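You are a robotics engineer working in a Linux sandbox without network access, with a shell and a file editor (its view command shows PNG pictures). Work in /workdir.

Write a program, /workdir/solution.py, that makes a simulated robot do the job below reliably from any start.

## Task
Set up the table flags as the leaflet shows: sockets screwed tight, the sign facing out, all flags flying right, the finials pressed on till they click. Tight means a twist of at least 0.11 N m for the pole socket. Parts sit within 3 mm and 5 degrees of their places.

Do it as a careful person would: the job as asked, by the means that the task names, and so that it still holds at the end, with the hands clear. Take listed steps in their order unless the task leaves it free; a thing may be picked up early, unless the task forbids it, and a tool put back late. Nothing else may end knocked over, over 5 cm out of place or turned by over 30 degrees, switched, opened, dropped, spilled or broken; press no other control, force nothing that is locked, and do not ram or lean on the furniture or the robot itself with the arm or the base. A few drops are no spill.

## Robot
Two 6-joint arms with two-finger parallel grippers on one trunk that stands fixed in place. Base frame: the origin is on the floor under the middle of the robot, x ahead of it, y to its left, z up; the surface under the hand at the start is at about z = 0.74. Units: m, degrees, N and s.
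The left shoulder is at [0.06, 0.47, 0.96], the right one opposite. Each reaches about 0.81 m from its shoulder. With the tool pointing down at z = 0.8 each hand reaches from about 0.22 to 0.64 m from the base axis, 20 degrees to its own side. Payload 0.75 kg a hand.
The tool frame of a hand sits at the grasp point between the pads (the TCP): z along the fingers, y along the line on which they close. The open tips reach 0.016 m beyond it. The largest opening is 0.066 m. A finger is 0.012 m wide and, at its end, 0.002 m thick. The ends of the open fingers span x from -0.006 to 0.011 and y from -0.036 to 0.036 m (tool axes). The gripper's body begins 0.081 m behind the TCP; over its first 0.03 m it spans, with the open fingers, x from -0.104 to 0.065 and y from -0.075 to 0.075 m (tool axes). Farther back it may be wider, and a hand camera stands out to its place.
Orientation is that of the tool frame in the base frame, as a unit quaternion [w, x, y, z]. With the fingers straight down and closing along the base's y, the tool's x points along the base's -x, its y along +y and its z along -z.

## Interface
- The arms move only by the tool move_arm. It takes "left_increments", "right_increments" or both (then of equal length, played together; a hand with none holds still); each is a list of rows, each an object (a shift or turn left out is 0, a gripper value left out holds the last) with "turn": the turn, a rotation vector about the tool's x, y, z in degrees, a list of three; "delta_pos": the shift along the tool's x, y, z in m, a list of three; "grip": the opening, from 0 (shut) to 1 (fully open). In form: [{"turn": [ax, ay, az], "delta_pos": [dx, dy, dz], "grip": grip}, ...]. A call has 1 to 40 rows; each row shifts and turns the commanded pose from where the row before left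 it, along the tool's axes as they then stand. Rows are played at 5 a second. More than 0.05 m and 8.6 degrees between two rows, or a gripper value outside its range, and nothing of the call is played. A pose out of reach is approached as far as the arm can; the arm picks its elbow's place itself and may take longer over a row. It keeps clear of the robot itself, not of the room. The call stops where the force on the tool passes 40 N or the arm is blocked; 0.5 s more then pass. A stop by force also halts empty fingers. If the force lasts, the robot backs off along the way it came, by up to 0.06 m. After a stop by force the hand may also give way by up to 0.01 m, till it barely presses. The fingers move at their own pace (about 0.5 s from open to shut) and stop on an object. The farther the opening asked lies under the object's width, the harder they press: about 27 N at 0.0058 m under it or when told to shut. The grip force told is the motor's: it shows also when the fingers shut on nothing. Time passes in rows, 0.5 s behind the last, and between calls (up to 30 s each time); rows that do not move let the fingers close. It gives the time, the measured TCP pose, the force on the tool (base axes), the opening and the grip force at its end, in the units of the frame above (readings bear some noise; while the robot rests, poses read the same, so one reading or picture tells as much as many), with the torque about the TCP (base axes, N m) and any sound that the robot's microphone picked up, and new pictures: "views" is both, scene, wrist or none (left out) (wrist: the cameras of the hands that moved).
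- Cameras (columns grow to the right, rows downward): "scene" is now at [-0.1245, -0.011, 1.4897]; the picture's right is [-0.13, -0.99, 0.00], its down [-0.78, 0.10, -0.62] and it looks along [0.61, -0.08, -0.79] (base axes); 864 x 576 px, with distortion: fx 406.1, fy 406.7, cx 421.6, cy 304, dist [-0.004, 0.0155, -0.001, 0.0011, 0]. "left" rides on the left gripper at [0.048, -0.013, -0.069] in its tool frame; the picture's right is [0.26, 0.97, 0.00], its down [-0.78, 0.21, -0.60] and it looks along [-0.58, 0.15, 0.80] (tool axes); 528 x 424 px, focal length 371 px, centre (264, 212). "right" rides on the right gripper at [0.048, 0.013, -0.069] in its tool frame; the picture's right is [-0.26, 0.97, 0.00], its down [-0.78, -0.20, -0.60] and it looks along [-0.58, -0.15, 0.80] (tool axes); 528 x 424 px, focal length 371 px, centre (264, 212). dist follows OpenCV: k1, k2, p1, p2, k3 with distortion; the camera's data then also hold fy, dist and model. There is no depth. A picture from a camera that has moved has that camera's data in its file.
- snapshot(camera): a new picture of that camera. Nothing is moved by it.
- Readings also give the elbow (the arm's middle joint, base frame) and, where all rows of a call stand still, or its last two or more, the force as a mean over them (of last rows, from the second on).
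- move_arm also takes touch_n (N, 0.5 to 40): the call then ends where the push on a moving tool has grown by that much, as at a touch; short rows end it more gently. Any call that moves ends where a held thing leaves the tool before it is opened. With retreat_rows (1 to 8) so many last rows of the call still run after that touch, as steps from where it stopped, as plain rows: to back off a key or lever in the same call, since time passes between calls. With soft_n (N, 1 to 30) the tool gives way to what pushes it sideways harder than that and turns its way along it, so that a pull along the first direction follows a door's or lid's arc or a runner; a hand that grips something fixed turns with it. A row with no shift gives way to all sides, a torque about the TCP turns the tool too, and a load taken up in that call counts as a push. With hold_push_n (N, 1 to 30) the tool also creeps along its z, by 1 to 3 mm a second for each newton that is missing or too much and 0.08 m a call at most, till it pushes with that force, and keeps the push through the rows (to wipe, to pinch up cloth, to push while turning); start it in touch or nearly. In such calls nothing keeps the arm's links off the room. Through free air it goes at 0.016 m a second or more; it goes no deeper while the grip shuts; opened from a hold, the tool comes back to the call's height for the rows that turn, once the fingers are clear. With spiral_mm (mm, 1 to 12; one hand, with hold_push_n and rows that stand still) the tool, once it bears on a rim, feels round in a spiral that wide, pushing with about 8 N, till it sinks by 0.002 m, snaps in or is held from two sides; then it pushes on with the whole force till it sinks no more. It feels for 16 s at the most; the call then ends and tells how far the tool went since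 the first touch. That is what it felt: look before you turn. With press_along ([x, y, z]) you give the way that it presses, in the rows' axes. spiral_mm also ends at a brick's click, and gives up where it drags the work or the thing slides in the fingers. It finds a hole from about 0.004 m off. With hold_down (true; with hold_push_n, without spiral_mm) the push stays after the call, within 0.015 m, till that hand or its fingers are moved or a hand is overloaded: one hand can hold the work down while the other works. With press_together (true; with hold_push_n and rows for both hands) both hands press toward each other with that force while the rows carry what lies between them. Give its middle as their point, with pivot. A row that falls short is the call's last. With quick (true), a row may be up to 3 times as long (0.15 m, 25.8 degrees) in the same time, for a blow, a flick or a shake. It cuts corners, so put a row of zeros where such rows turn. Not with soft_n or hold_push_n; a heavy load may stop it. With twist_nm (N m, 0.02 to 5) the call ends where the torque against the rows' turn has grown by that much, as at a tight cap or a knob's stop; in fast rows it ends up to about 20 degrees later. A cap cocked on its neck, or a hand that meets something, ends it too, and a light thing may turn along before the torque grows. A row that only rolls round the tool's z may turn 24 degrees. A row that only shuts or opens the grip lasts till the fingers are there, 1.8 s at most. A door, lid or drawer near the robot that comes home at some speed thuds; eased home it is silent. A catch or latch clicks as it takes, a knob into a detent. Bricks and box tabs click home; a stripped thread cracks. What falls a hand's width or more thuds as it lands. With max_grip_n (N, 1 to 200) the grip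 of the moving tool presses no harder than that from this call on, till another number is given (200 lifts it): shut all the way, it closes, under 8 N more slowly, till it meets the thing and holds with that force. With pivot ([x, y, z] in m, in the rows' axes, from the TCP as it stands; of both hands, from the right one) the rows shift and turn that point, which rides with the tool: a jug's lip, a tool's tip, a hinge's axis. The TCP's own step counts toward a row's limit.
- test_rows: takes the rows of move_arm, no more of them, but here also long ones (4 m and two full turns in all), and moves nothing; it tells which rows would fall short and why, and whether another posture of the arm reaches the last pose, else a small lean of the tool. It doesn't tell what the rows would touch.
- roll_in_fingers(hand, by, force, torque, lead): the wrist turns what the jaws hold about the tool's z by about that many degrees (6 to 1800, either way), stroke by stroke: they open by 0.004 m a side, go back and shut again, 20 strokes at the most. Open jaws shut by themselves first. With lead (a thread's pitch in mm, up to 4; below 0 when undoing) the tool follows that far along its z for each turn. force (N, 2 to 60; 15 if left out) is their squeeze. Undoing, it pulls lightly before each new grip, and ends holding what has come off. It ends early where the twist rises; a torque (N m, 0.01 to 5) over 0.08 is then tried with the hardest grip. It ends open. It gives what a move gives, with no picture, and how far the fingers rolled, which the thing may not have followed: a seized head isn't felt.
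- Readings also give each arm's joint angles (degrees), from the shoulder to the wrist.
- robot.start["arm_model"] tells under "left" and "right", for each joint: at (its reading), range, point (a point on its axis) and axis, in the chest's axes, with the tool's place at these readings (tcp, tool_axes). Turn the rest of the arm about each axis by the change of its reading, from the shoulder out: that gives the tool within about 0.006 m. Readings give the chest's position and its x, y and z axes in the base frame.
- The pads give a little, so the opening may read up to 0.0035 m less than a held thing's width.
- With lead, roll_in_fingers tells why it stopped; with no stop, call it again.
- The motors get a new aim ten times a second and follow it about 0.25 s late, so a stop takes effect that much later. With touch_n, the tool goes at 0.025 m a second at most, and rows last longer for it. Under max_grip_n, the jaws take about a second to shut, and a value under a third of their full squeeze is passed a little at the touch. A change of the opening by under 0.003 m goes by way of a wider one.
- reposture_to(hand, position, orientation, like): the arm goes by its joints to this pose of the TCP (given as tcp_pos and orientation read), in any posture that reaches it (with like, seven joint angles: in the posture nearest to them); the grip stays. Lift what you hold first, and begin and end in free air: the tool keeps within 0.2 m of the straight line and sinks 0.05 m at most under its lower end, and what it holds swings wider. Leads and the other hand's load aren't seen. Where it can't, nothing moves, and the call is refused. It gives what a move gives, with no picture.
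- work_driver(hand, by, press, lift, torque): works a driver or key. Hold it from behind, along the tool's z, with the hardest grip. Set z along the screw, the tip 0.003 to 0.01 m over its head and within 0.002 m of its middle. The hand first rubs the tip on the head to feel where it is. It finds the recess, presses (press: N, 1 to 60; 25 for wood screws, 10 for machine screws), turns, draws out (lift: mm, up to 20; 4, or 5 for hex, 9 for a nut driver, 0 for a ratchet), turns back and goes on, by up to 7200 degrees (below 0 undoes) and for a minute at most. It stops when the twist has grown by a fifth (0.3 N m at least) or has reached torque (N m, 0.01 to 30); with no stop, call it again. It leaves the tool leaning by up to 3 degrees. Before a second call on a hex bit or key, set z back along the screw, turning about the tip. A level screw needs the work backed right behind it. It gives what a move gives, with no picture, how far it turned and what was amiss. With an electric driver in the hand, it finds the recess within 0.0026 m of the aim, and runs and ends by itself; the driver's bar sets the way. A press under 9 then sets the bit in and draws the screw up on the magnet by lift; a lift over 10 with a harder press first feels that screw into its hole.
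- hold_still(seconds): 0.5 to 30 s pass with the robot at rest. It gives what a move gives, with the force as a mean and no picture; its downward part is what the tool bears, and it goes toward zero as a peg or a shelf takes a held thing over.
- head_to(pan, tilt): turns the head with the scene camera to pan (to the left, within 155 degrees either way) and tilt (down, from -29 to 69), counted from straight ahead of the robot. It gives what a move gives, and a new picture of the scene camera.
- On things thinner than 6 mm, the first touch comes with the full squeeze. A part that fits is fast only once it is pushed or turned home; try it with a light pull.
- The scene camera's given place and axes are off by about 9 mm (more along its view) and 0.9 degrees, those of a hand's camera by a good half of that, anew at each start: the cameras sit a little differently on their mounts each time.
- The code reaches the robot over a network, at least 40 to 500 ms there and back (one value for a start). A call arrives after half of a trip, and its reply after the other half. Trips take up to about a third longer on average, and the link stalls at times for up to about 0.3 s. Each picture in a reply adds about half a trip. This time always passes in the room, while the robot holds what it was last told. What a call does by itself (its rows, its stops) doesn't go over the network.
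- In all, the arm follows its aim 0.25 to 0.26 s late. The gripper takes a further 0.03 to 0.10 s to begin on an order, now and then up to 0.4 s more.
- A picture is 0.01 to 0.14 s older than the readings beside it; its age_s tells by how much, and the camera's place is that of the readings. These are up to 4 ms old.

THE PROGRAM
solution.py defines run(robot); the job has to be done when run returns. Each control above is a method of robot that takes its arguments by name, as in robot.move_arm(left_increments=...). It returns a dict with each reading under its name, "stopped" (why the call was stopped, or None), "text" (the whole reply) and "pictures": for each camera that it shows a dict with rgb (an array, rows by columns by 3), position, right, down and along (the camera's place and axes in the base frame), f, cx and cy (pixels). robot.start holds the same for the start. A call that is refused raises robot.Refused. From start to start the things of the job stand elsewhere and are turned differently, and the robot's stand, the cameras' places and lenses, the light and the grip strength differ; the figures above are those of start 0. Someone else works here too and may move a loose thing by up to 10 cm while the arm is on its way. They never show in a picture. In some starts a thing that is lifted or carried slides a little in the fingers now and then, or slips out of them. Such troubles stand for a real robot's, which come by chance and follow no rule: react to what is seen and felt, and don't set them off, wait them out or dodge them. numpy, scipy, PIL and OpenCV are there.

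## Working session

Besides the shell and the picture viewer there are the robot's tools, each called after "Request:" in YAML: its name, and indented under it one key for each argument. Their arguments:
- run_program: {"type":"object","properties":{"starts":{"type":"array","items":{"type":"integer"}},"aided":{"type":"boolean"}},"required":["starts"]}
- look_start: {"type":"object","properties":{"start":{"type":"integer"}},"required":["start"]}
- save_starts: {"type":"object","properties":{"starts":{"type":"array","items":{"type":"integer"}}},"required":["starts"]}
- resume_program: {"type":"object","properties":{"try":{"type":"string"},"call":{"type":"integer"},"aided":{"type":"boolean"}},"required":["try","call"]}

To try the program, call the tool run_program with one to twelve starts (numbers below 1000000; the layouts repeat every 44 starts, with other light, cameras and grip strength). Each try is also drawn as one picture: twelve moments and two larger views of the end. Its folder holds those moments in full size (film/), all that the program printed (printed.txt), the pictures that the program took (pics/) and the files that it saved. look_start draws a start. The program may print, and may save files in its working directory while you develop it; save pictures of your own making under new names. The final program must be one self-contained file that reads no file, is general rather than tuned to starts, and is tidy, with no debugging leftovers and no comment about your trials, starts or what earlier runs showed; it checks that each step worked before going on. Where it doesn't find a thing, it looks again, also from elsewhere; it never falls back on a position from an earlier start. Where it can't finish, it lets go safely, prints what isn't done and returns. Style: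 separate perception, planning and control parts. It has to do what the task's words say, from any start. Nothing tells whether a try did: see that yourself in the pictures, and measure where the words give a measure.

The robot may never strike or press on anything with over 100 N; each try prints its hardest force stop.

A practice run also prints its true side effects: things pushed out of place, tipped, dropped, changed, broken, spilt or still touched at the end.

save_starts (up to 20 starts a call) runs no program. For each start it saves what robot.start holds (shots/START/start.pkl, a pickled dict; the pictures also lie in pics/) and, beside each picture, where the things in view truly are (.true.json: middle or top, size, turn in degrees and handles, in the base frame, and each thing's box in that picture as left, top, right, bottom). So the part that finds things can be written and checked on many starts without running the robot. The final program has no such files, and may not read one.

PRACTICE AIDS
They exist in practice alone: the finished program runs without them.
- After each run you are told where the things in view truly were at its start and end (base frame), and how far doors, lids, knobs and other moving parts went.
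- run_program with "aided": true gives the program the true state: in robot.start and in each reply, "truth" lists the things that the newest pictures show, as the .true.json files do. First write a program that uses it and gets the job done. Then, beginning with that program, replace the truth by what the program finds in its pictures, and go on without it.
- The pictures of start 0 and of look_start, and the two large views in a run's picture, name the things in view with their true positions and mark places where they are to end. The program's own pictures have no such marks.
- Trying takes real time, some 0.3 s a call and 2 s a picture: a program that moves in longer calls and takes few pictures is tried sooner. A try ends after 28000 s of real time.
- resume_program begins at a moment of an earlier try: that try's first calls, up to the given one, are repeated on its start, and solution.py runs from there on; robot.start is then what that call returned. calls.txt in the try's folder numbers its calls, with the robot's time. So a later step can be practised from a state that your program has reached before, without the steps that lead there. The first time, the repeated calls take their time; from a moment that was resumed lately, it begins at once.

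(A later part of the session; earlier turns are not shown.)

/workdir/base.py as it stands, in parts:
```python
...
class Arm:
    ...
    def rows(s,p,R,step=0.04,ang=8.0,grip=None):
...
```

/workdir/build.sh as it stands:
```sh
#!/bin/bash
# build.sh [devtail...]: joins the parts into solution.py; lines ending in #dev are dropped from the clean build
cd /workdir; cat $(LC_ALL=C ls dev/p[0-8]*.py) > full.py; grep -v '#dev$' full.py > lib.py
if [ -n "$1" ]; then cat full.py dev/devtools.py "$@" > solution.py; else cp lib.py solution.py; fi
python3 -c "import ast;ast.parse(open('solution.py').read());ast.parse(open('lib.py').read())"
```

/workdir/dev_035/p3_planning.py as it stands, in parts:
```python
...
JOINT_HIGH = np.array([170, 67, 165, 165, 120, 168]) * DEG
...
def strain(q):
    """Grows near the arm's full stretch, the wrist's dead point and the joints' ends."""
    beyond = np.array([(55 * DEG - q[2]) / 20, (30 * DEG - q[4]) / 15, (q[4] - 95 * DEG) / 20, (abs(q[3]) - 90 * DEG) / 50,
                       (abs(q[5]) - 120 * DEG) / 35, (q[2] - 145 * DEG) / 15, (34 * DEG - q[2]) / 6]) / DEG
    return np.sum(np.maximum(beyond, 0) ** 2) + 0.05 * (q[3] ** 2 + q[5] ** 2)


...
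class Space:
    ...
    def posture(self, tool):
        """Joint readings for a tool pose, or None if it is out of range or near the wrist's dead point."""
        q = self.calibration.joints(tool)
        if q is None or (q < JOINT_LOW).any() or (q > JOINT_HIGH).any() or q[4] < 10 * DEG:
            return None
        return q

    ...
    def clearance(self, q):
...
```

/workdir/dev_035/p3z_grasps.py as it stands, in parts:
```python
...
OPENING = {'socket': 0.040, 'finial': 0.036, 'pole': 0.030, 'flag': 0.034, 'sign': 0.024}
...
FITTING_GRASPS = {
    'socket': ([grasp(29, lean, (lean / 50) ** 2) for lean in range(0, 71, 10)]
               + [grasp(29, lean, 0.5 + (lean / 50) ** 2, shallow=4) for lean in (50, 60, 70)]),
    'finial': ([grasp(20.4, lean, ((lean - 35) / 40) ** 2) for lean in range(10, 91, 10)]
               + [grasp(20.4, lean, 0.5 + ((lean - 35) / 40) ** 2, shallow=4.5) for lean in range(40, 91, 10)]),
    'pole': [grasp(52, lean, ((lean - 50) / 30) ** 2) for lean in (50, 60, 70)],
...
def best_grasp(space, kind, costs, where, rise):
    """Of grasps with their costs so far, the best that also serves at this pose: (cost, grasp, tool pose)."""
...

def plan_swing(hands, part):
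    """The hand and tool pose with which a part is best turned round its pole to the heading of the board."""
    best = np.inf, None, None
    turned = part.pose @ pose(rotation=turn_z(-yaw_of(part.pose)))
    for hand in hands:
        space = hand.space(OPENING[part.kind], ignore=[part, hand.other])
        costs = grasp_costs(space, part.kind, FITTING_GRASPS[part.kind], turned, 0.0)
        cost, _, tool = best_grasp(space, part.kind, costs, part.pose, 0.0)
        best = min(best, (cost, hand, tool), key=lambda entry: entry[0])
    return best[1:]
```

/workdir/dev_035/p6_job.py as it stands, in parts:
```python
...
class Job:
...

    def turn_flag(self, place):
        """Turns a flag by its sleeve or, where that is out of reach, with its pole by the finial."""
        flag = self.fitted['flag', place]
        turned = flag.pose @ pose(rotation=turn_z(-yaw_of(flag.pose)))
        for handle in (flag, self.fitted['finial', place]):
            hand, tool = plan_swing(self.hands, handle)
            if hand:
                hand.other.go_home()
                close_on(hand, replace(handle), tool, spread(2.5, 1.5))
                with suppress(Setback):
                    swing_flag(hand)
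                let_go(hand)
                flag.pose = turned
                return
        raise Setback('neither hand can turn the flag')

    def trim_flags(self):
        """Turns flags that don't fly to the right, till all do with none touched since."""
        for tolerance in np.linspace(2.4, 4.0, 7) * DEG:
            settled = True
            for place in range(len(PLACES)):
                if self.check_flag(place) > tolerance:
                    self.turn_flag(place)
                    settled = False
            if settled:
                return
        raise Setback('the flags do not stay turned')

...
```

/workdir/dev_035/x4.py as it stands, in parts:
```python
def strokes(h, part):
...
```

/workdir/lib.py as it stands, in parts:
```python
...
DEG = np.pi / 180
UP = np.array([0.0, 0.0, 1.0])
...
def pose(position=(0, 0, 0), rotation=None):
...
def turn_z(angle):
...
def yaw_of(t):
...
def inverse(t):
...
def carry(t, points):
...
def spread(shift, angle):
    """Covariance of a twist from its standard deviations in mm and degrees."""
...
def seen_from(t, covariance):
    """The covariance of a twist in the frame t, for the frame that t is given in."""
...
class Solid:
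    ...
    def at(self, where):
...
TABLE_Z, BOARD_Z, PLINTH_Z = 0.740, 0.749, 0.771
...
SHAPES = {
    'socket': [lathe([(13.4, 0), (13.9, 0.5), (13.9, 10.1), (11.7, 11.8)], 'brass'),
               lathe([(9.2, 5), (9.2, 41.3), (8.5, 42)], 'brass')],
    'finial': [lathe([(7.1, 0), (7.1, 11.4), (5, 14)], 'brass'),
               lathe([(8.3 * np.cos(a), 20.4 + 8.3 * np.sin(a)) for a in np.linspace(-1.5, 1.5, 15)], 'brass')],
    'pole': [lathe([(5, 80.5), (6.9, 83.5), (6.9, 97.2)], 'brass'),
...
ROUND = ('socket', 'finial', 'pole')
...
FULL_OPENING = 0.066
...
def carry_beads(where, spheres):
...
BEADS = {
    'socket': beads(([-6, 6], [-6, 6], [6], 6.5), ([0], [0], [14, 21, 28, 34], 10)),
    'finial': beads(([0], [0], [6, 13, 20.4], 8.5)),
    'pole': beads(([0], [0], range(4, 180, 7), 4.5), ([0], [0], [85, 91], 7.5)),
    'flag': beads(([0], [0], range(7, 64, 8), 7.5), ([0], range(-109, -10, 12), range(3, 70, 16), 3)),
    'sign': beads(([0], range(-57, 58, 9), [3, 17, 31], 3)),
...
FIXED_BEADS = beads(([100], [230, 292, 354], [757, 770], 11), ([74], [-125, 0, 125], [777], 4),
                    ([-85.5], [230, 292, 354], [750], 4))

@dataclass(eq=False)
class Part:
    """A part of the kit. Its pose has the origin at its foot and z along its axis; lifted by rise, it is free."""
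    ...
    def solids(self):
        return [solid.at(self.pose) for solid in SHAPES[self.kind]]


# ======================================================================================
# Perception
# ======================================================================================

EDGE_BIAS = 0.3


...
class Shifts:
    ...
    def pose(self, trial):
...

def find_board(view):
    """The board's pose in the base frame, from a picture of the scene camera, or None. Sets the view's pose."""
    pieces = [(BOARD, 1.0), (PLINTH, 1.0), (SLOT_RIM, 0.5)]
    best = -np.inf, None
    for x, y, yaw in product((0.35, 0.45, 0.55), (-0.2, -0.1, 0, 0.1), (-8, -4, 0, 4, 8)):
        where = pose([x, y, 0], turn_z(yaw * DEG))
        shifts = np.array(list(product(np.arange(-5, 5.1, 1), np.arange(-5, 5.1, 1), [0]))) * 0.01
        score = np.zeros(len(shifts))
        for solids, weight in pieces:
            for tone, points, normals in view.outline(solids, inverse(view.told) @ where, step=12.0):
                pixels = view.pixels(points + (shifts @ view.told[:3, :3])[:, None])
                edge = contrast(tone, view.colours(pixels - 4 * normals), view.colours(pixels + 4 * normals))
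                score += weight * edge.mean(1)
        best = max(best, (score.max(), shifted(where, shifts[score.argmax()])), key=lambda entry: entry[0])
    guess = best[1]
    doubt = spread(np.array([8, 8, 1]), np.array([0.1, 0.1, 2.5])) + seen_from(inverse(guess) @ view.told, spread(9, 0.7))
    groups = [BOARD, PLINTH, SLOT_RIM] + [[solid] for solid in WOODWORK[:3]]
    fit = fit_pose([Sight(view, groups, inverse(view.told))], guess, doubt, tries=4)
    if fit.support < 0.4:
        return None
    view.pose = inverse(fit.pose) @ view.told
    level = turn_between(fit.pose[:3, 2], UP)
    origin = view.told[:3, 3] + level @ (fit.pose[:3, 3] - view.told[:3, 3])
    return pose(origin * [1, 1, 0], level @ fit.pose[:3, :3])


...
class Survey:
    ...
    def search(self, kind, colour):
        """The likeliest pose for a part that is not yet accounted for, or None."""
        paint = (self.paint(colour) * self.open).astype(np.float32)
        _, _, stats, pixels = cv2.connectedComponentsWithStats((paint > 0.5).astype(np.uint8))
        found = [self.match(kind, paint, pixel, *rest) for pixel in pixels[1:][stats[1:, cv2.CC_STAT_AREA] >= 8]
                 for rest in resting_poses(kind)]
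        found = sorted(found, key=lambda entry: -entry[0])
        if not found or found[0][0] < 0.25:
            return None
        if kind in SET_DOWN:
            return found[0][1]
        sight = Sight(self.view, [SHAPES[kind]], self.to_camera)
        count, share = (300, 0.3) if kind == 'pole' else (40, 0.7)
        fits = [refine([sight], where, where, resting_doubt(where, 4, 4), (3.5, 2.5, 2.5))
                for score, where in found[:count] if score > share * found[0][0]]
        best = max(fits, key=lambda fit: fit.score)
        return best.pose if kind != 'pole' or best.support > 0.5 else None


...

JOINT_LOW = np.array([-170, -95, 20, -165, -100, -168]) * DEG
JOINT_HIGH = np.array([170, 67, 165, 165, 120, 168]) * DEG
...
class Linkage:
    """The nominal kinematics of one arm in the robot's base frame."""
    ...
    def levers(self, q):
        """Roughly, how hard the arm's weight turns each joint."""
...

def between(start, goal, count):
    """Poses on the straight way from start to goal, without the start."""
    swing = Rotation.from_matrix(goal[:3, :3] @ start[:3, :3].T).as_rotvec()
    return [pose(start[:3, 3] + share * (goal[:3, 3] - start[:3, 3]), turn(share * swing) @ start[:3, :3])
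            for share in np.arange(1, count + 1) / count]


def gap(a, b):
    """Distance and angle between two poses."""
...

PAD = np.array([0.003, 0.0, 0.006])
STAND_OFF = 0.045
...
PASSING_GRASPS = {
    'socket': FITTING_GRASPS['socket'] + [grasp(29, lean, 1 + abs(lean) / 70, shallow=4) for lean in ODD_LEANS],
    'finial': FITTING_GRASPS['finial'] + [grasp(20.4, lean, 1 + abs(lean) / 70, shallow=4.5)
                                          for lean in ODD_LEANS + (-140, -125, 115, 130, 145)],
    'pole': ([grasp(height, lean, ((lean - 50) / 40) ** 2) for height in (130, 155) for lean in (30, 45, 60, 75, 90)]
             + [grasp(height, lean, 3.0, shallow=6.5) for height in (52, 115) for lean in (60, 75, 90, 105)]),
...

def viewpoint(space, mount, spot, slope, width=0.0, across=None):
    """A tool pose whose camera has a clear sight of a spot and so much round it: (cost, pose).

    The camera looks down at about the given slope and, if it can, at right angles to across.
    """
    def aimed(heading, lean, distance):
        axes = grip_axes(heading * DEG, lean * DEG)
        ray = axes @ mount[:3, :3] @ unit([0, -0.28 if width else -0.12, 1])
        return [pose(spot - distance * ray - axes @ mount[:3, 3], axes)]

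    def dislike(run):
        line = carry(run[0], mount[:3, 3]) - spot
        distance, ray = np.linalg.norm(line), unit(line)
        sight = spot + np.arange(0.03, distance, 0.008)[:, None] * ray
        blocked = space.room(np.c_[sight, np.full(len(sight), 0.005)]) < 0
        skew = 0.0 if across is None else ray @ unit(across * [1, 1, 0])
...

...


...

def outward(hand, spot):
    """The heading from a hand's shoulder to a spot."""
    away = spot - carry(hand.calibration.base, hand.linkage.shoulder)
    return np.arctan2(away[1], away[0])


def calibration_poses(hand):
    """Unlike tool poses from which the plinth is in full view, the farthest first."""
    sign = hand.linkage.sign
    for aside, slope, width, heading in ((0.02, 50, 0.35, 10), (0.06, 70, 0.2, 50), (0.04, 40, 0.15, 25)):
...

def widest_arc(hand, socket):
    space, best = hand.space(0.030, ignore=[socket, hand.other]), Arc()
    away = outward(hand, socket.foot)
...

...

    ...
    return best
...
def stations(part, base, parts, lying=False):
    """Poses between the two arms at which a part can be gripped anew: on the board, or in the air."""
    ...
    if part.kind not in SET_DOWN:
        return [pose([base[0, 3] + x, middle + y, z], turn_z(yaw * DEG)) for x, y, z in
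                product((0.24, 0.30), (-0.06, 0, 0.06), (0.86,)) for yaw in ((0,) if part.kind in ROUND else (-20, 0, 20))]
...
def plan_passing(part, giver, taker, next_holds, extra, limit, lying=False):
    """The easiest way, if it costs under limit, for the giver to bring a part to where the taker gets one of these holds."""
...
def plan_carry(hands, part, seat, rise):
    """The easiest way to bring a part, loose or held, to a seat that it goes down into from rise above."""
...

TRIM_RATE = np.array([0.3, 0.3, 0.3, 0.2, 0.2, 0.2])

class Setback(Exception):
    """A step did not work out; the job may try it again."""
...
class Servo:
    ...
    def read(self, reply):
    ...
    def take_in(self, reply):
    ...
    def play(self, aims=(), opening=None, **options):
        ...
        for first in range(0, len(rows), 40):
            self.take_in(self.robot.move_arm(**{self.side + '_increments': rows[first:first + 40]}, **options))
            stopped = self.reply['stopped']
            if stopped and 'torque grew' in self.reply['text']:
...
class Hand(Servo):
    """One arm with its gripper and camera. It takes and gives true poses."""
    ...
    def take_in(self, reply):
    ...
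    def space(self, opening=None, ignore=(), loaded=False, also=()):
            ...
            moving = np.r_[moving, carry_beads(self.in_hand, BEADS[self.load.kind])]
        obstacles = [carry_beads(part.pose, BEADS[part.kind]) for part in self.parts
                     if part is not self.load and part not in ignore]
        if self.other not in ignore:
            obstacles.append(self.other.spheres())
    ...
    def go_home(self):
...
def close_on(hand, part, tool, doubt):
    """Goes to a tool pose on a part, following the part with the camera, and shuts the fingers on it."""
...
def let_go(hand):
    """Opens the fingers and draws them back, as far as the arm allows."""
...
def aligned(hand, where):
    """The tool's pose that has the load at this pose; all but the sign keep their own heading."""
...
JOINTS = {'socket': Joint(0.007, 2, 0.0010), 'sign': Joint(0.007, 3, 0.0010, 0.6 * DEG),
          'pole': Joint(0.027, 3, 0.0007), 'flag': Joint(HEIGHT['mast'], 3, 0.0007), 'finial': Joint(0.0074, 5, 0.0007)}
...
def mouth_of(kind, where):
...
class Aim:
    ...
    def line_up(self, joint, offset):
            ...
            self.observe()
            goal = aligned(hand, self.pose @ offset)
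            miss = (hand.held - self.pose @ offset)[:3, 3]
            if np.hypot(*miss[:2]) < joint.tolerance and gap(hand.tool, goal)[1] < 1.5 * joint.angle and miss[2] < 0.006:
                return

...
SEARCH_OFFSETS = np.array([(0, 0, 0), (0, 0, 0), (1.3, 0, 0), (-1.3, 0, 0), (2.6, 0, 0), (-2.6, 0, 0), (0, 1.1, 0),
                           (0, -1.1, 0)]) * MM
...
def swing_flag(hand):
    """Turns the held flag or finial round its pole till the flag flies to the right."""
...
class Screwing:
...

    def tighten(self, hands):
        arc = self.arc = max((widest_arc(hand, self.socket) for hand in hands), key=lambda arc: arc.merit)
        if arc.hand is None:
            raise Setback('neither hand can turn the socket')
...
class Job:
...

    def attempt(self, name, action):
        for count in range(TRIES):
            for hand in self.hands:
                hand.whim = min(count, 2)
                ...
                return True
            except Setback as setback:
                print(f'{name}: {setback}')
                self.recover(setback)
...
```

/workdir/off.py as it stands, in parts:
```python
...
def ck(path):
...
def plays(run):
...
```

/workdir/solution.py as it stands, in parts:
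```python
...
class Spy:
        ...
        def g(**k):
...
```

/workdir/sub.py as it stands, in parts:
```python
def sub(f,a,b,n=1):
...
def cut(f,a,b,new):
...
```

```bash
cd /workdir; cat > t.py <<'EOF'
from off import *
import glob
for d in sorted(glob.glob('runs/035_*')):
    P = plays(d[5:]); out = []
    for i, p in enumerate(P):
        if p['stopped'] and 'torque' in str(p['stopped']) + 'torque':
            out.append('%.2f' % abs(p['torque'][2] - P[i - 1]['torque'][2]))
    print(d, ' '.join(out))
EOF
python3 t.py; grep -h "torque grew" runs/035_start112/dev.txt | tail -3 | cut -c1-330
```

```text
runs/035_start100 0.19 0.30 0.30 0.08 0.14 0.00 0.02 0.03 0.22 0.18 0.08 0.13
runs/035_start106 0.13 0.24 0.40 0.20 0.21 0.05 0.40 0.30 0.20 0.20 0.00 0.05 0.23 0.31 0.13
runs/035_start112 0.22 0.06 0.37 0.28 0.15 0.05 0.04 0.17 0.38 0.05 0.08 0.02 0.14 0.07
runs/035_start115 0.27 0.28 0.17 0.18 0.01 0.05 0.21 0.16 0.03 0.35 0.38
runs/035_start120 0.13 0.14 0.30 0.24 0.03 0.12 0.08 0.17 0.11 0.02 0.12 0.29
runs/035_start121 0.09 0.41 0.08 0.27 0.27 0.08 0.17 0.23 0.36 0.03 0.09 0.01 0.03 0.33 0.02
runs/035_start123 0.18 0.35 0.09 0.33 0.38 0.09 0.04 0.10 0.49 0.16 0.18 0.42
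runs/035_start126 0.04 0.08 0.03 0.10 0.11 0.06 0.23 0.12 0.10 0.17 0.03 0.01 0.17 0.00 0.28
runs/035_start130 0.08 0.12 0.01 0.13 0.24 0.14 0.22 0.09 0.15
runs/035_start88 0.22 0.16 0.13 0.11 0.10 0.24 0.33 0.21 0.21 0.06 0.16 0.10 0.27 0.01 0.07
runs/035_start90 0.15 0.05 0.01 0.03 0.13 0.01 0.03 0.02 0.12
runs/035_start98 0.06 0.33 0.16 0.08 0.12 0.00 0.22 0.28 0.10 0.18 0.13 0.16 0.01 0.04 0.12
   [call 568 t=917.4] stopped in row 4 (left hand): the torque grew by the amount asked; the commanded pose is now the measured one
   [call 578 t=926.8] stopped in row 5 (left hand): the torque grew by the amount asked; the commanded pose is now the measured one
   [call 584 t=932.1] stopped in row 4 (left hand): the torque grew by the amount asked; the commanded pose is now the measured one
```

```bash
cd /workdir && cat sub.py && cat > t.py <<'EOF'
from sub import *
sub('p3_planning.py', "(q > JOINT_HIGH).any() or q[4] < 10 * DEG:", "(q > JOINT_HIGH).any() or q[4] < 6 * DEG:")
sub('p3_planning.py', """    beyond = np.array([(55 * DEG - q[2]) / 20, (30 * DEG - q[4]) / 15, (q[4] - 95 * DEG) / 20, (abs(q[3]) - 90 * DEG) / 50,
                       (abs(q[5]) - 120 * DEG) / 35, (q[2] - 145 * DEG) / 15, (34 * DEG - q[2]) / 6]) / DEG
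""", """    elbow, forearm, wrist, roll = np.abs(q[2:]) / DEG
    beyond = [(55 - elbow) / 20, (34 - elbow) / 6, (elbow - 145) / 15, (forearm - 90) / 50,
              (30 - wrist) / 15, (11 - wrist) / 1.5, (wrist - 95) / 20, (roll - 120) / 35]
""")
s = open('dev/p3z_grasps.py').read()
s = s[:s.index('def plan_swing')] + '''def plan_swing(hands, finial):
    """The hand and tool pose with which a seated finial is best gripped."""
    best, holds = (np.inf, None, None), dict.fromkeys(FITTING_GRASPS['finial'], 0.0)
    for hand in hands:
        space = hand.space(OPENING['finial'], ignore=[finial, hand.other])
        cost, _, tool = best_grasp(space, 'finial', holds, finial.pose, 0.0)
        best = min(best, (cost, hand, tool), key=lambda entry: entry[0])
    return best[1:]
'''
open('dev/p3z_grasps.py', 'w').write(s)
s = open('dev/p6_job.py').read()
a, b = s.index('    def turn_flag'), s.index('    def trim_flags')
s = s[:a] + '''    def turn_flag(self, place):
        """Turns a flag, together with its pole, by the finial."""
        flag, finial = self.fitted['flag', place], self.fitted['finial', place]
        hand, tool = plan_swing(self.hands, finial)
        if hand is None:
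            raise Setback('neither hand can turn the flag')
        hand.other.go_home()
        close_on(hand, replace(finial), tool, spread(2.5, 1.5))
        with suppress(Setback):
            swing_flag(hand)
        let_go(hand)
        flag.pose = flag.pose @ pose(rotation=turn_z(-yaw_of(flag.pose)))

''' + s[b:]
s = s.replace('np.linspace(2.4, 4.0, 7)', 'np.linspace(1.6, 3.6, 7)')
open('dev/p6_job.py', 'w').write(s)
EOF
python3 t.py && ./build.sh && cat > t.py <<'EOF'
from off import *
import glob
for d in sorted(glob.glob('runs/035_*')) + sorted(glob.glob('runs/032_*')):
    try: job, B = ck(glob.glob(d + '/ck_17_*.pkl')[0][5:])
    except Exception as e: print(d, type(e).__name__); continue
    out = []
    for k in range(3):
        fin = job.fitted['finial', k]
        h, t = plan_swing(job.hands, fin)
        if h is None: out.append('NONE'); continue
        sp = h.space(OPENING['finial'], ignore=[fin, h.other]); q = sp.posture(t)
        out.append('%s lean %.0f clr %.0f strain %.1f' % (h.side[0], np.arccos(-t[2, 2]) / DEG, sp.clearance(q) * 1000, strain(q)))
    print(d[5:], B[:2], out)
EOF
python3 t.py
```

```text
def sub(f,a,b,n=1):
    f='/workdir/dev/'+f; s=open(f).read(); assert a in s,(f,a); open(f,'w').write(s.replace(a,b,n))
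def cut(f,a,b,new):
    f='/workdir/dev/'+f; s=open(f).read(); i=s.index(a); j=s.index(b,i) if b else len(s); open(f,'w').write(s[:i]+new+s[j:])
035_start100 [ 0.438 -0.05 ] ['r lean 31 clr 13 strain 0.0', 'r lean 31 clr 13 strain 0.0', 'l lean 29 clr 13 strain 0.0']
035_start106 [0.388 0.   ] ['r lean 31 clr 13 strain 0.0', 'l lean 38 clr 13 strain 0.0', 'l lean 29 clr 13 strain 0.0']
035_start112 [ 0.488 -0.05 ] ['r lean 31 clr 13 strain 0.0', 'r lean 41 clr 13 strain 0.0', 'l lean 39 clr 13 strain 0.0']
035_start115 [0.488 0.   ] ['r lean 31 clr 13 strain 0.0', 'r lean 41 clr 13 strain 0.1', 'l lean 39 clr 13 strain 0.0']
035_start120 [ 0.438 -0.1  ] ['r lean 31 clr 13 strain 0.0', 'r lean 31 clr 13 strain 0.0', 'l lean 38 clr 13 strain 0.0']
035_start121 [0.488 0.   ] ['r lean 31 clr 13 strain 0.0', 'r lean 41 clr 13 strain 0.1', 'l lean 29 clr 13 strain 0.0']
035_start123 [ 0.388 -0.1  ] ['r lean 31 clr 13 strain 0.0', 'r lean 31 clr 13 strain 0.0', 'r lean 42 clr 13 strain 0.0']
035_start126 [0.438 0.05 ] ['r lean 41 clr 13 strain 0.0', 'l lean 38 clr 13 strain 0.0', 'l lean 29 clr 13 strain 0.0']
035_start130 [ 0.538 -0.05 ] ['r lean 31 clr 13 strain 0.0', 'r lean 51 clr 13 strain 0.0', 'l lean 49 clr 13 strain 0.0']
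035_start88 [ 0.438 -0.15 ] ['r lean 31 clr 13 strain 0.0', 'r lean 31 clr 13 strain 0.0', 'r lean 41 clr 13 strain 0.0']
035_start90 [0.388 0.05 ] ['r lean 31 clr 13 strain 0.0', 'l lean 28 clr 13 strain 0.0', 'l lean 29 clr 13 strain 0.0']
035_start98 [0.338 0.   ] ['r lean 31 clr 13 strain 0.0', 'l lean 28 clr 13 strain 0.0', 'l lean 29 clr 13 strain 0.0']
032_start47 [0.438 0.05 ] ['r lean 31 clr 13 strain 0.0', 'l lean 29 clr 13 strain 0.0', 'l lean 29 clr 13 strain 0.0']
032_start48 [0.438 0.   ] ['r lean 31 clr 13 strain 0.0', 'l lean 38 clr 13 strain 0.0', 'l lean 29 clr 13 strain 0.0']
032_start50 [ 0.488 -0.05 ] ['r lean 41 clr 13 strain 0.0', 'r lean 41 clr 13 strain 0.0', 'l lean 39 clr 13 strain 0.0']
032_start51 [0.388 0.   ] ['r lean 31 clr 13 strain 0.0', 'l lean 38 clr 13 strain 0.0', 'l lean 29 clr 13 strain 0.0']
032_start53 [ 0.388 -0.1  ] ['r lean 31 clr 13 strain 0.0', 'r lean 41 clr 13 strain 0.0', 'l lean 28 clr 13 strain 0.0']
032_start54 [0.338 0.   ] ['r lean 31 clr 13 strain 0.0', 'r lean 32 clr 13 strain 0.0', 'l lean 38 clr 13 strain 0.1']
032_start57 [ 0.438 -0.15 ] ['r lean 31 clr 13 strain 0.0', 'r lean 31 clr 13 strain 0.0', 'r lean 31 clr 13 strain 0.0']
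032_start59 [ 0.388 -0.05 ] ['r lean 31 clr 13 strain 0.0', 'r lean 31 clr 13 strain 0.0', 'l lean 29 clr 13 strain 0.0']
032_start67 [0.388 0.05 ] ['l lean 48 clr 13 strain 0.0', 'l lean 38 clr 13 strain 0.0', 'l lean 39 clr 13 strain 0.0']
032_start84 [0.488 0.   ] ['r lean 31 clr 13 strain 0.0', 'l lean 49 clr 13 strain 0.0', 'l lean 29 clr 13 strain 0.0']
032_start85 [ 0.438 -0.05 ] ['r lean 31 clr 13 strain 0.0', 'r lean 31 clr 13 strain 0.0', 'l lean 29 clr 13 strain 0.0']
032_start86 [ 0.538 -0.05 ] ['r lean 31 clr 13 strain 0.0', 'r lean 51 clr 13 strain 0.0', 'l lean 49 clr 13 strain 0.0']
```

```bash
cd /workdir && ./build.sh && wc -l solution.py && awk 'length>120{print NR": "length}' solution.py | tr '\n' ' '; echo; python3 - <<'EOF'
import ast, re, collections
src = open('solution.py').read(); tree = ast.parse(src)
words = collections.Counter(re.findall(r'[A-Za-z_]\w*', src))
defs = set()
for n in ast.walk(tree):
    if isinstance(n, (ast.FunctionDef, ast.ClassDef)): defs.add(n.name)
    if isinstance(n, ast.Name) and isinstance(n.ctx, ast.Store): defs.add(n.id)
    if isinstance(n, ast.Attribute) and isinstance(n.ctx, ast.Store): defs.add(n.attr)
    if isinstance(n, ast.alias): defs.add(n.asname or n.name)
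    if isinstance(n, ast.arg): defs.add(n.arg)
print('once:', sorted(d for d in defs if words[d] == 1))
for f in ast.walk(tree):
    if isinstance(f, ast.FunctionDef):
        st = {n.id for n in ast.walk(f) if isinstance(n, ast.Name) and isinstance(n.ctx, ast.Store)} | {a.arg for a in f.args.args}
        ld = {n.id for n in ast.walk(f) if isinstance(n, ast.Name) and isinstance(n.ctx, ast.Load)}
        u = st - ld - {'_', 'self'}
        if u: print(f.name, u)
import builtins
loads = {n.id for n in ast.walk(tree) if isinstance(n, ast.Name) and isinstance(n.ctx, ast.Load)}
print('undefined:', loads - defs - set(dir(builtins)) - {'setback'})
EOF
grep -n "#" solution.py | grep -v "=====" | cut -c1-170; grep -n "^def [a-z_]*(.*):$" -A1 solution.py | grep -B1 -v '"""' | grep "def " | awk -F'def ' '{print $2}' | cut -d'(' -f1 | tr '\n' ' '
```

```text
2235 solution.py
209: 122 563: 122 737: 122 918: 122 1105: 124 1136: 123 1137: 128 1138: 129 1169: 125 1205: 121 1207: 121 1354: 123 1538: 124 1648: 126 1743: 128 1803: 121 1889: 121 2082: 121 
once: ['BOARD_HALF']
undefined: set()
22:# Geometry
109:# The shapes of the kit and of the hand
171:# A mast is a pole with its flag, whose loose sleeve hangs toward the cloth.
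209:# Table, board, plinth, slot, sign holder, the leaning leaflet (three steps), the things beside the board, the wall shelf.
249:# Perception
267:# A tone is stronger in a piece than round it; a shade only tells what the piece itself looks like.
575:# For each colour: its hue and how far that may stray, in degrees, and its usual saturation.
687:# Planning
1117:# Once a part is held, a way may pass this much closer to things than a plan would.
1222:# Control
1371:    # ---- moving ----
1435:    # ---- looking ----
1519:# ---- taking and passing parts ----
1681:# ---- fitting one part into another ----
1876:# Along and across the watching camera's line of sight.
1914:# ---- screwing ----
1990:# The job
2014:    # ---- finding things ----
2074:    # ---- the steps ----
2193:    # ---- when something goes wrong ----
unit pose turn turn_y turn_z turn_between angle_between yaw_of inverse carry shifted from_twist to_twist adjoint spread seen_from block lathe fingers beads carry_beads yellowness lightness saturation contrast sight_of emphasis likely_poses other_poses refine fit_pose find_board surface_z resting_poses identify resting_doubt grip_axes between gap hand_beads strain crowding grasp on_cloth held_flat centred tool_poses backed visit viewpoint side_step outward calibration_poses neck_grasp base_grasp widest_arc stations grasp_costs best_grasp taking_space plan_passing plan_carry plan_swing calibrate look_at close_on take let_go hover aligned sink set_down lay_down hand_over fetch mouth_of withdraw plug tilted_sign highest_corner slot_in mate swing_flag run 
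```

```bash
cd /workdir && awk 'length>120{print NR": "$0}' solution.py; grep -n "BOARD_HALF" -r dev/p*.py
```

```text
209: # Table, board, plinth, slot, sign holder, the leaning leaflet (three steps), the things beside the board, the wall shelf.
563:     doubt = spread(np.array([8, 8, 1]), np.array([0.1, 0.1, 2.5])) + seen_from(inverse(guess) @ view.told, spread(9, 0.7))
737:         return np.cross(middle - points, -UP)[:, None].dot(axes.T)[np.arange(6), 0, np.arange(6)] / [1, .5, .3, .1, .1, 1]
918:             return min([margin] + [0.7 * room - 0.001 + 0.1 * np.linalg.norm(place - tool[:3, 3]) for tool, room in ends])
1105:         neck, base = (pose(socket.foot, turn_z(heading)) @ inverse(hold(lean).in_hand) for hold in (neck_grasp, base_grasp))
1136:                 product((0.24, 0.30), (-0.06, 0, 0.06), (0.86,)) for yaw in ((0,) if part.kind in ROUND else (-20, 0, 20))]
1137:     spots = [np.array([x, middle + y, BOARD_Z]) for x, y in product((-0.125, -0.085, -0.045), (-0.1, -0.05, 0, 0.05, 0.1, 0.2))]
1138:     others = np.concatenate([FIXED_BEADS] + [carry_beads(other.pose, BEADS[other.kind]) for other in parts if other is not part])
1169:     """The easiest way, if it costs under limit, for the giver to bring a part to where the taker gets one of these holds."""
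1205:         detours += [(holder, holder.other, dict.fromkeys(FITTING_GRASPS[kind] + PASSING_GRASPS[kind], 0.0), 30.0, False)]
1207:         best = min(best, plan_passing(part, giver, taker, next_holds, extra, best.cost, lying), key=lambda way: way.cost)
1354:         """The room that this arm takes, now or with the tool at a given pose; the robot wants a margin round its links."""
1538:     options = [(*viewpoint(hand.space(FULL_OPENING, ignore=[hand.other]), hand.mount, spot, slope), hand) for hand in hands]
1648:     spots = [spot for spot in spots if cdist(carry_beads(spot, BEADS[part.kind])[:, :3], space.obstacles[:, :3]).min() > 0.03]
1743:         """Takes in the fits of the load and of the bearer from one picture, with more doubt along blur. True if they served."""
1803:             if np.hypot(*miss[:2]) < joint.tolerance and gap(hand.tool, goal)[1] < 1.5 * joint.angle and miss[2] < 0.006:
1889:         for count, offset in enumerate(carry(pose(rotation=turn_z(np.arctan2(aim.ray[1], aim.ray[0]))), SEARCH_OFFSETS)):
2082:             left, right = self.hands = [Hand(self.robot, side, inverse(board), self.parts) for side in ('left', 'right')]
dev/p1_kit.py:40:BOARD_HALF = np.array([0.16, 0.41])
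```

```bash
cd /workdir && cat > t.py <<'EOF'
from sub import *
sub('p1_kit.py', "BOARD_HALF = np.array([0.16, 0.41])\n", "")
sub('p1_kit.py', "# Table, board, plinth, slot, sign holder, the leaning leaflet (three steps), the things beside the board, the wall shelf.",
    "# Table, board, plinth, slot, sign holder, the leaning leaflet (three steps), things beside the board, wall shelf.")
sub('p2_perception.py', "EDGE_BIAS = 0.3\n", "# ---- fitting shapes to the edges in a picture ----\n\nEDGE_BIAS = 0.3\n")
sub('p2z_survey.py', "def find_board(view):", "# ---- finding the board and the loose parts ----\n\ndef find_board(view):")
sub('p2z_survey.py', """    doubt = spread(np.array([8, 8, 1]), np.array([0.1, 0.1, 2.5])) + seen_from(inverse(guess) @ view.told, spread(9, 0.7))
""", """    doubt = (spread(np.array([8, 8, 1]), np.array([0.1, 0.1, 2.5]))
             + seen_from(inverse(guess) @ view.told, spread(9, 0.7)))
""")
sub('p2z_survey.py', '''"""The likeliest pose for a part that is not yet accounted for, or None."""''',
    '''"""The likeliest pose for a part that is not yet accounted for, or None. A pole has little paint to go by."""''')
sub('p3_planning.py', "JOINT_LOW = ", "# ---- the arms ----\n\nJOINT_LOW = ")
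sub('p3_planning.py', """        return np.cross(middle - points, -UP)[:, None].dot(axes.T)[np.arange(6), 0, np.arange(6)] / [1, .5, .3, .1, .1, 1]
""", """        return (np.cross(middle - points, -UP) * axes).sum(1) / [1, 0.5, 0.3, 0.1, 0.1, 1]
""")
sub('p3_planning.py', "def between(start, goal, count):", "# ---- free postures and ways ----\n\ndef between(start, goal, count):")
sub('p3_planning.py', """            return min([margin] + [0.7 * room - 0.001 + 0.1 * np.linalg.norm(place - tool[:3, 3]) for tool, room in ends])
""", """            near_ends = [0.7 * room - 0.001 + 0.1 * np.linalg.norm(place - tool[:3, 3]) for tool, room in ends]
            return min(margin, *near_ends)
""")
sub('p3z_grasps.py', "PAD = np.array(", "# ---- grasps ----\n\nPAD = np.array(")
sub('p3z_grasps.py', "def viewpoint(", "# ---- where to look from ----\n\ndef viewpoint(")
sub('p3z_grasps.py', """def outward(hand, spot):
    \"\"\"The heading from a hand's shoulder to a spot.\"\"\"
    away = spot - carry(hand.calibration.base, hand.linkage.shoulder)
    return np.arctan2(away[1], away[0])


""", "")
sub('p3z_grasps.py', "@dataclass\nclass Arc:", "# ---- how to turn a socket ----\n\n@dataclass\nclass Arc:")
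sub('p3z_grasps.py', """def widest_arc(hand, socket):
""", """def outward(hand, spot):
    \"\"\"The heading from a hand's shoulder to a spot.\"\"\"
    away = spot - carry(hand.calibration.base, hand.linkage.shoulder)
    return np.arctan2(away[1], away[0])


def widest_arc(hand, socket):
    \"\"\"The lean and headings that give a hand the longest strokes on a socket.\"\"\"
""")
sub('p3z_grasps.py', """        neck, base = (pose(socket.foot, turn_z(heading)) @ inverse(hold(lean).in_hand) for hold in (neck_grasp, base_grasp))
""", """        where = pose(socket.foot, turn_z(heading))
        neck, base = (where @ inverse(hold(lean).in_hand) for hold in (neck_grasp, base_grasp))
""")
sub('p3z_grasps.py', "# Once a part is held,", "# ---- how to carry a part ----\n\n# Once a part is held,")
cut('p3z_grasps.py', "        return [pose([base[0, 3] + x, middle + y, z]", "    spots = [spot for spot in spots if cdist", """        yaws = (0,) if part.kind in ROUND else (-20, 0, 20)
        return [pose([base[0, 3] + x, middle + y, 0.86], turn_z(yaw * DEG))
                for x, y, yaw in product((0.24, 0.30), (-0.06, 0, 0.06), yaws)]
    spots = [np.array([x, middle + y, BOARD_Z])
             for x, y in product((-0.125, -0.085, -0.045), (-0.1, -0.05, 0, 0.05, 0.1, 0.2))]
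    others = np.concatenate([FIXED_BEADS] + [other.beads() for other in parts if other is not part])
""")
sub('p1_kit.py', """        return [solid.at(self.pose) for solid in SHAPES[self.kind]]
""", """        return [solid.at(self.pose) for solid in SHAPES[self.kind]]

    def beads(self):
        return carry_beads(self.pose, BEADS[self.kind])
""")
sub('p4_control.py', """        obstacles = [carry_beads(part.pose, BEADS[part.kind]) for part in self.parts
                     if part is not self.load and part not in ignore]
""", """        obstacles = [part.beads() for part in self.parts if part is not self.load and part not in ignore]
""")
sub('p3z_grasps.py', '''"""The easiest way, if it costs under limit, for the giver to bring a part to where the taker gets one of these holds."""''',
    '''"""The easiest way, costing under limit, for the giver to bring a part to where the taker gets a next hold."""''')
sub('p3z_grasps.py', """        detours += [(holder, holder.other, dict.fromkeys(FITTING_GRASPS[kind] + PASSING_GRASPS[kind], 0.0), 30.0, False)]
""", """        any_hold = dict.fromkeys(FITTING_GRASPS[kind] + PASSING_GRASPS[kind], 0.0)
        detours += [(holder, holder.other, any_hold, 30.0, False)]
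""")
sub('p3z_grasps.py', """        best = min(best, plan_passing(part, giver, taker, next_holds, extra, best.cost, lying), key=lambda way: way.cost)
""", """        detour = plan_passing(part, giver, taker, next_holds, extra, best.cost, lying)
        best = min(best, detour, key=lambda way: way.cost)
""")
sub('p4_control.py', '''"""The room that this arm takes, now or with the tool at a given pose; the robot wants a margin round its links."""''',
    '''"""The room that this arm takes, now or with the tool at a pose; the robot wants a margin round its links."""''')
sub('p4_control.py', """            self.take_in(self.robot.move_arm(**{self.side + '_increments': rows[first:first + 40]}, **options))
""", """            try:
                reply = self.robot.move_arm(**{self.side + '_increments': rows[first:first + 40]}, **options)
            except self.robot.Refused as refusal:
                self.command, self.command_known = self.q, False
                raise Setback(f'the {self.side} arm refused a move: {refusal}') from refusal
            self.take_in(reply)
""")
sub('p5_skills.py', """    options = [(*viewpoint(hand.space(FULL_OPENING, ignore=[hand.other]), hand.mount, spot, slope), hand) for hand in hands]
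""", """    options = [(*viewpoint(hand.space(FULL_OPENING, ignore=[hand.other]), hand.mount, spot, slope), hand)
               for hand in hands]
""")
sub('p5_skills.py', """    spots = [spot for spot in spots if cdist(carry_beads(spot, BEADS[part.kind])[:, :3], space.obstacles[:, :3]).min() > 0.03]
""", """    spots = [spot for spot in spots if cdist(Part(part.kind, spot).beads()[:, :3], space.obstacles[:, :3]).min() > 0.03]
""")
sub('p5_skills.py', '''"""Takes in the fits of the load and of the bearer from one picture, with more doubt along blur. True if they served."""''',
    '''"""Takes in one picture's fits of the load and the bearer, with more doubt along blur. True if they served."""''')
sub('p5_skills.py', """            goal = aligned(hand, self.pose @ offset)
            miss = (hand.held - self.pose @ offset)[:3, 3]
            if np.hypot(*miss[:2]) < joint.tolerance and gap(hand.tool, goal)[1] < 1.5 * joint.angle and miss[2] < 0.006:
""", """            skew = gap(hand.tool, aligned(hand, self.pose @ offset))[1]
            miss = (hand.held - self.pose @ offset)[:3, 3]
            if np.hypot(*miss[:2]) < joint.tolerance and skew < 1.5 * joint.angle and miss[2] < 0.006:
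""")
sub('p5_skills.py', """    try:
        for count, offset in enumerate(carry(pose(rotation=turn_z(np.arctan2(aim.ray[1], aim.ray[0]))), SEARCH_OFFSETS)):
""", """    offsets = SEARCH_OFFSETS @ turn_z(np.arctan2(aim.ray[1], aim.ray[0])).T
    try:
        for count, offset in enumerate(offsets):
""")
sub('p6_job.py', """            left, right = self.hands = [Hand(self.robot, side, inverse(board), self.parts) for side in ('left', 'right')]
            left.other, right.other = right, left
""", """            left, right = (Hand(self.robot, side, inverse(board), self.parts) for side in ('left', 'right'))
            self.hands, left.other, right.other = [left, right], right, left
""")
sub('p6_job.py', """    def attempt(self, name, action):
""", """    def attempt(self, name, action):
        \"\"\"Tries a step till it works, each time a little differently. False if it never does.\"\"\"
""")
sub('p6_job.py', "            except Setback as setback:\n                print", "            except (Setback, np.linalg.LinAlgError) as setback:\n                print")
sub('p5_skills.py', """    def tighten(self, hands):
""", """    def tighten(self, hands):
        \"\"\"Screws till the twist has reached its limit in several strokes.\"\"\"
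""")
sub('p4_control.py', "TRIM_RATE = ", "# ---- moving an arm ----\n\nTRIM_RATE = ")
EOF
python3 t.py && ./build.sh && awk 'length>120{print NR": "$0}' solution.py; cat > t.py <<'EOF'
import importlib.util, numpy as np, sys, glob
import lib
src = ''.join(l for f in sorted(glob.glob('dev_035/p[0-8]*.py')) for l in open(f) if not l.rstrip().endswith('#dev'))
import types; old = types.ModuleType('old'); sys.modules['old'] = old; exec(src, old.__dict__)
r = np.random.default_rng(0); worst = 0; ws = 0
for _ in range(2000):
    q = r.uniform(lib.JOINT_LOW, lib.JOINT_HIGH); q[4] = r.uniform(11, 120) * lib.DEG
    for s in ('left', 'right'):
        worst = max(worst, np.abs(lib.Linkage(s).levers(q) - old.Linkage(s).levers(q)).max())
    ws = max(ws, abs(lib.strain(q) - old.strain(q)))
print(worst, ws)
from off import *
job, B = ck('035_start130/ck_12_943.pkl')
for kind in ('flag', 'socket', 'pole'):
    p = Part(kind, pose([0, .3, .749])); b = job.hands[0].calibration.base
    print(kind, np.allclose(lib.stations(p, b, job.parts), old.stations(p, b, job.parts)))
pole = job.fitted['pole', 1]
seat = mouth_of('pole', pole.pose) @ pose(-JOINTS['flag'].depth * UP)
part = [p for p in job.parts if p.colour == 'orange'][0]
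w = plan_carry(job.hands, part, seat, JOINTS['flag'].rise); print(w.cost, w.hand.side, [(round(c, 1), round(g.cost, 1)) for g, c in w.next_holds.items()])
EOF
python3 t.py
```

```text
2.220446049250313e-16 5.329070518200751e-15
flag True
socket True
pole True
7.425483969312639 right [(np.float64(3.3), 0.7)]
```

```bash
cd /workdir && ls runs/035_start88 | grep -v ck_; sed -n '565,570p' runs/035_start112/calls.txt | cut -c1-260; grep -c . runs/035_start112/calls.txt; grep -i -c "snap\b" runs/035_start112/calls.txt; du -sh runs; df -h /workdir | tail -1; ./build.sh; grep -n "log(\|dev\b\|peek\|truth" solution.py; cp -r dev dev_036; cp solution.py solution_036.txt
```

```text
calls.txt
dbg
dev.txt
film
film.png
fits.pkl
pics
plays.pkl
printed.txt
solution.py
times.txt
565 914.1 s reposture_to
566 914.9 s move_arm
567 915.9 s move_arm
568 917.4 s move_arm
569 917.5 s snapshot
570 918.5 s move_arm
1298
0
5.8G	runs
/dev/vda        252G  7.4G   74G  10% /
264:    return np.log(colour.sum(-1) + 30)
```

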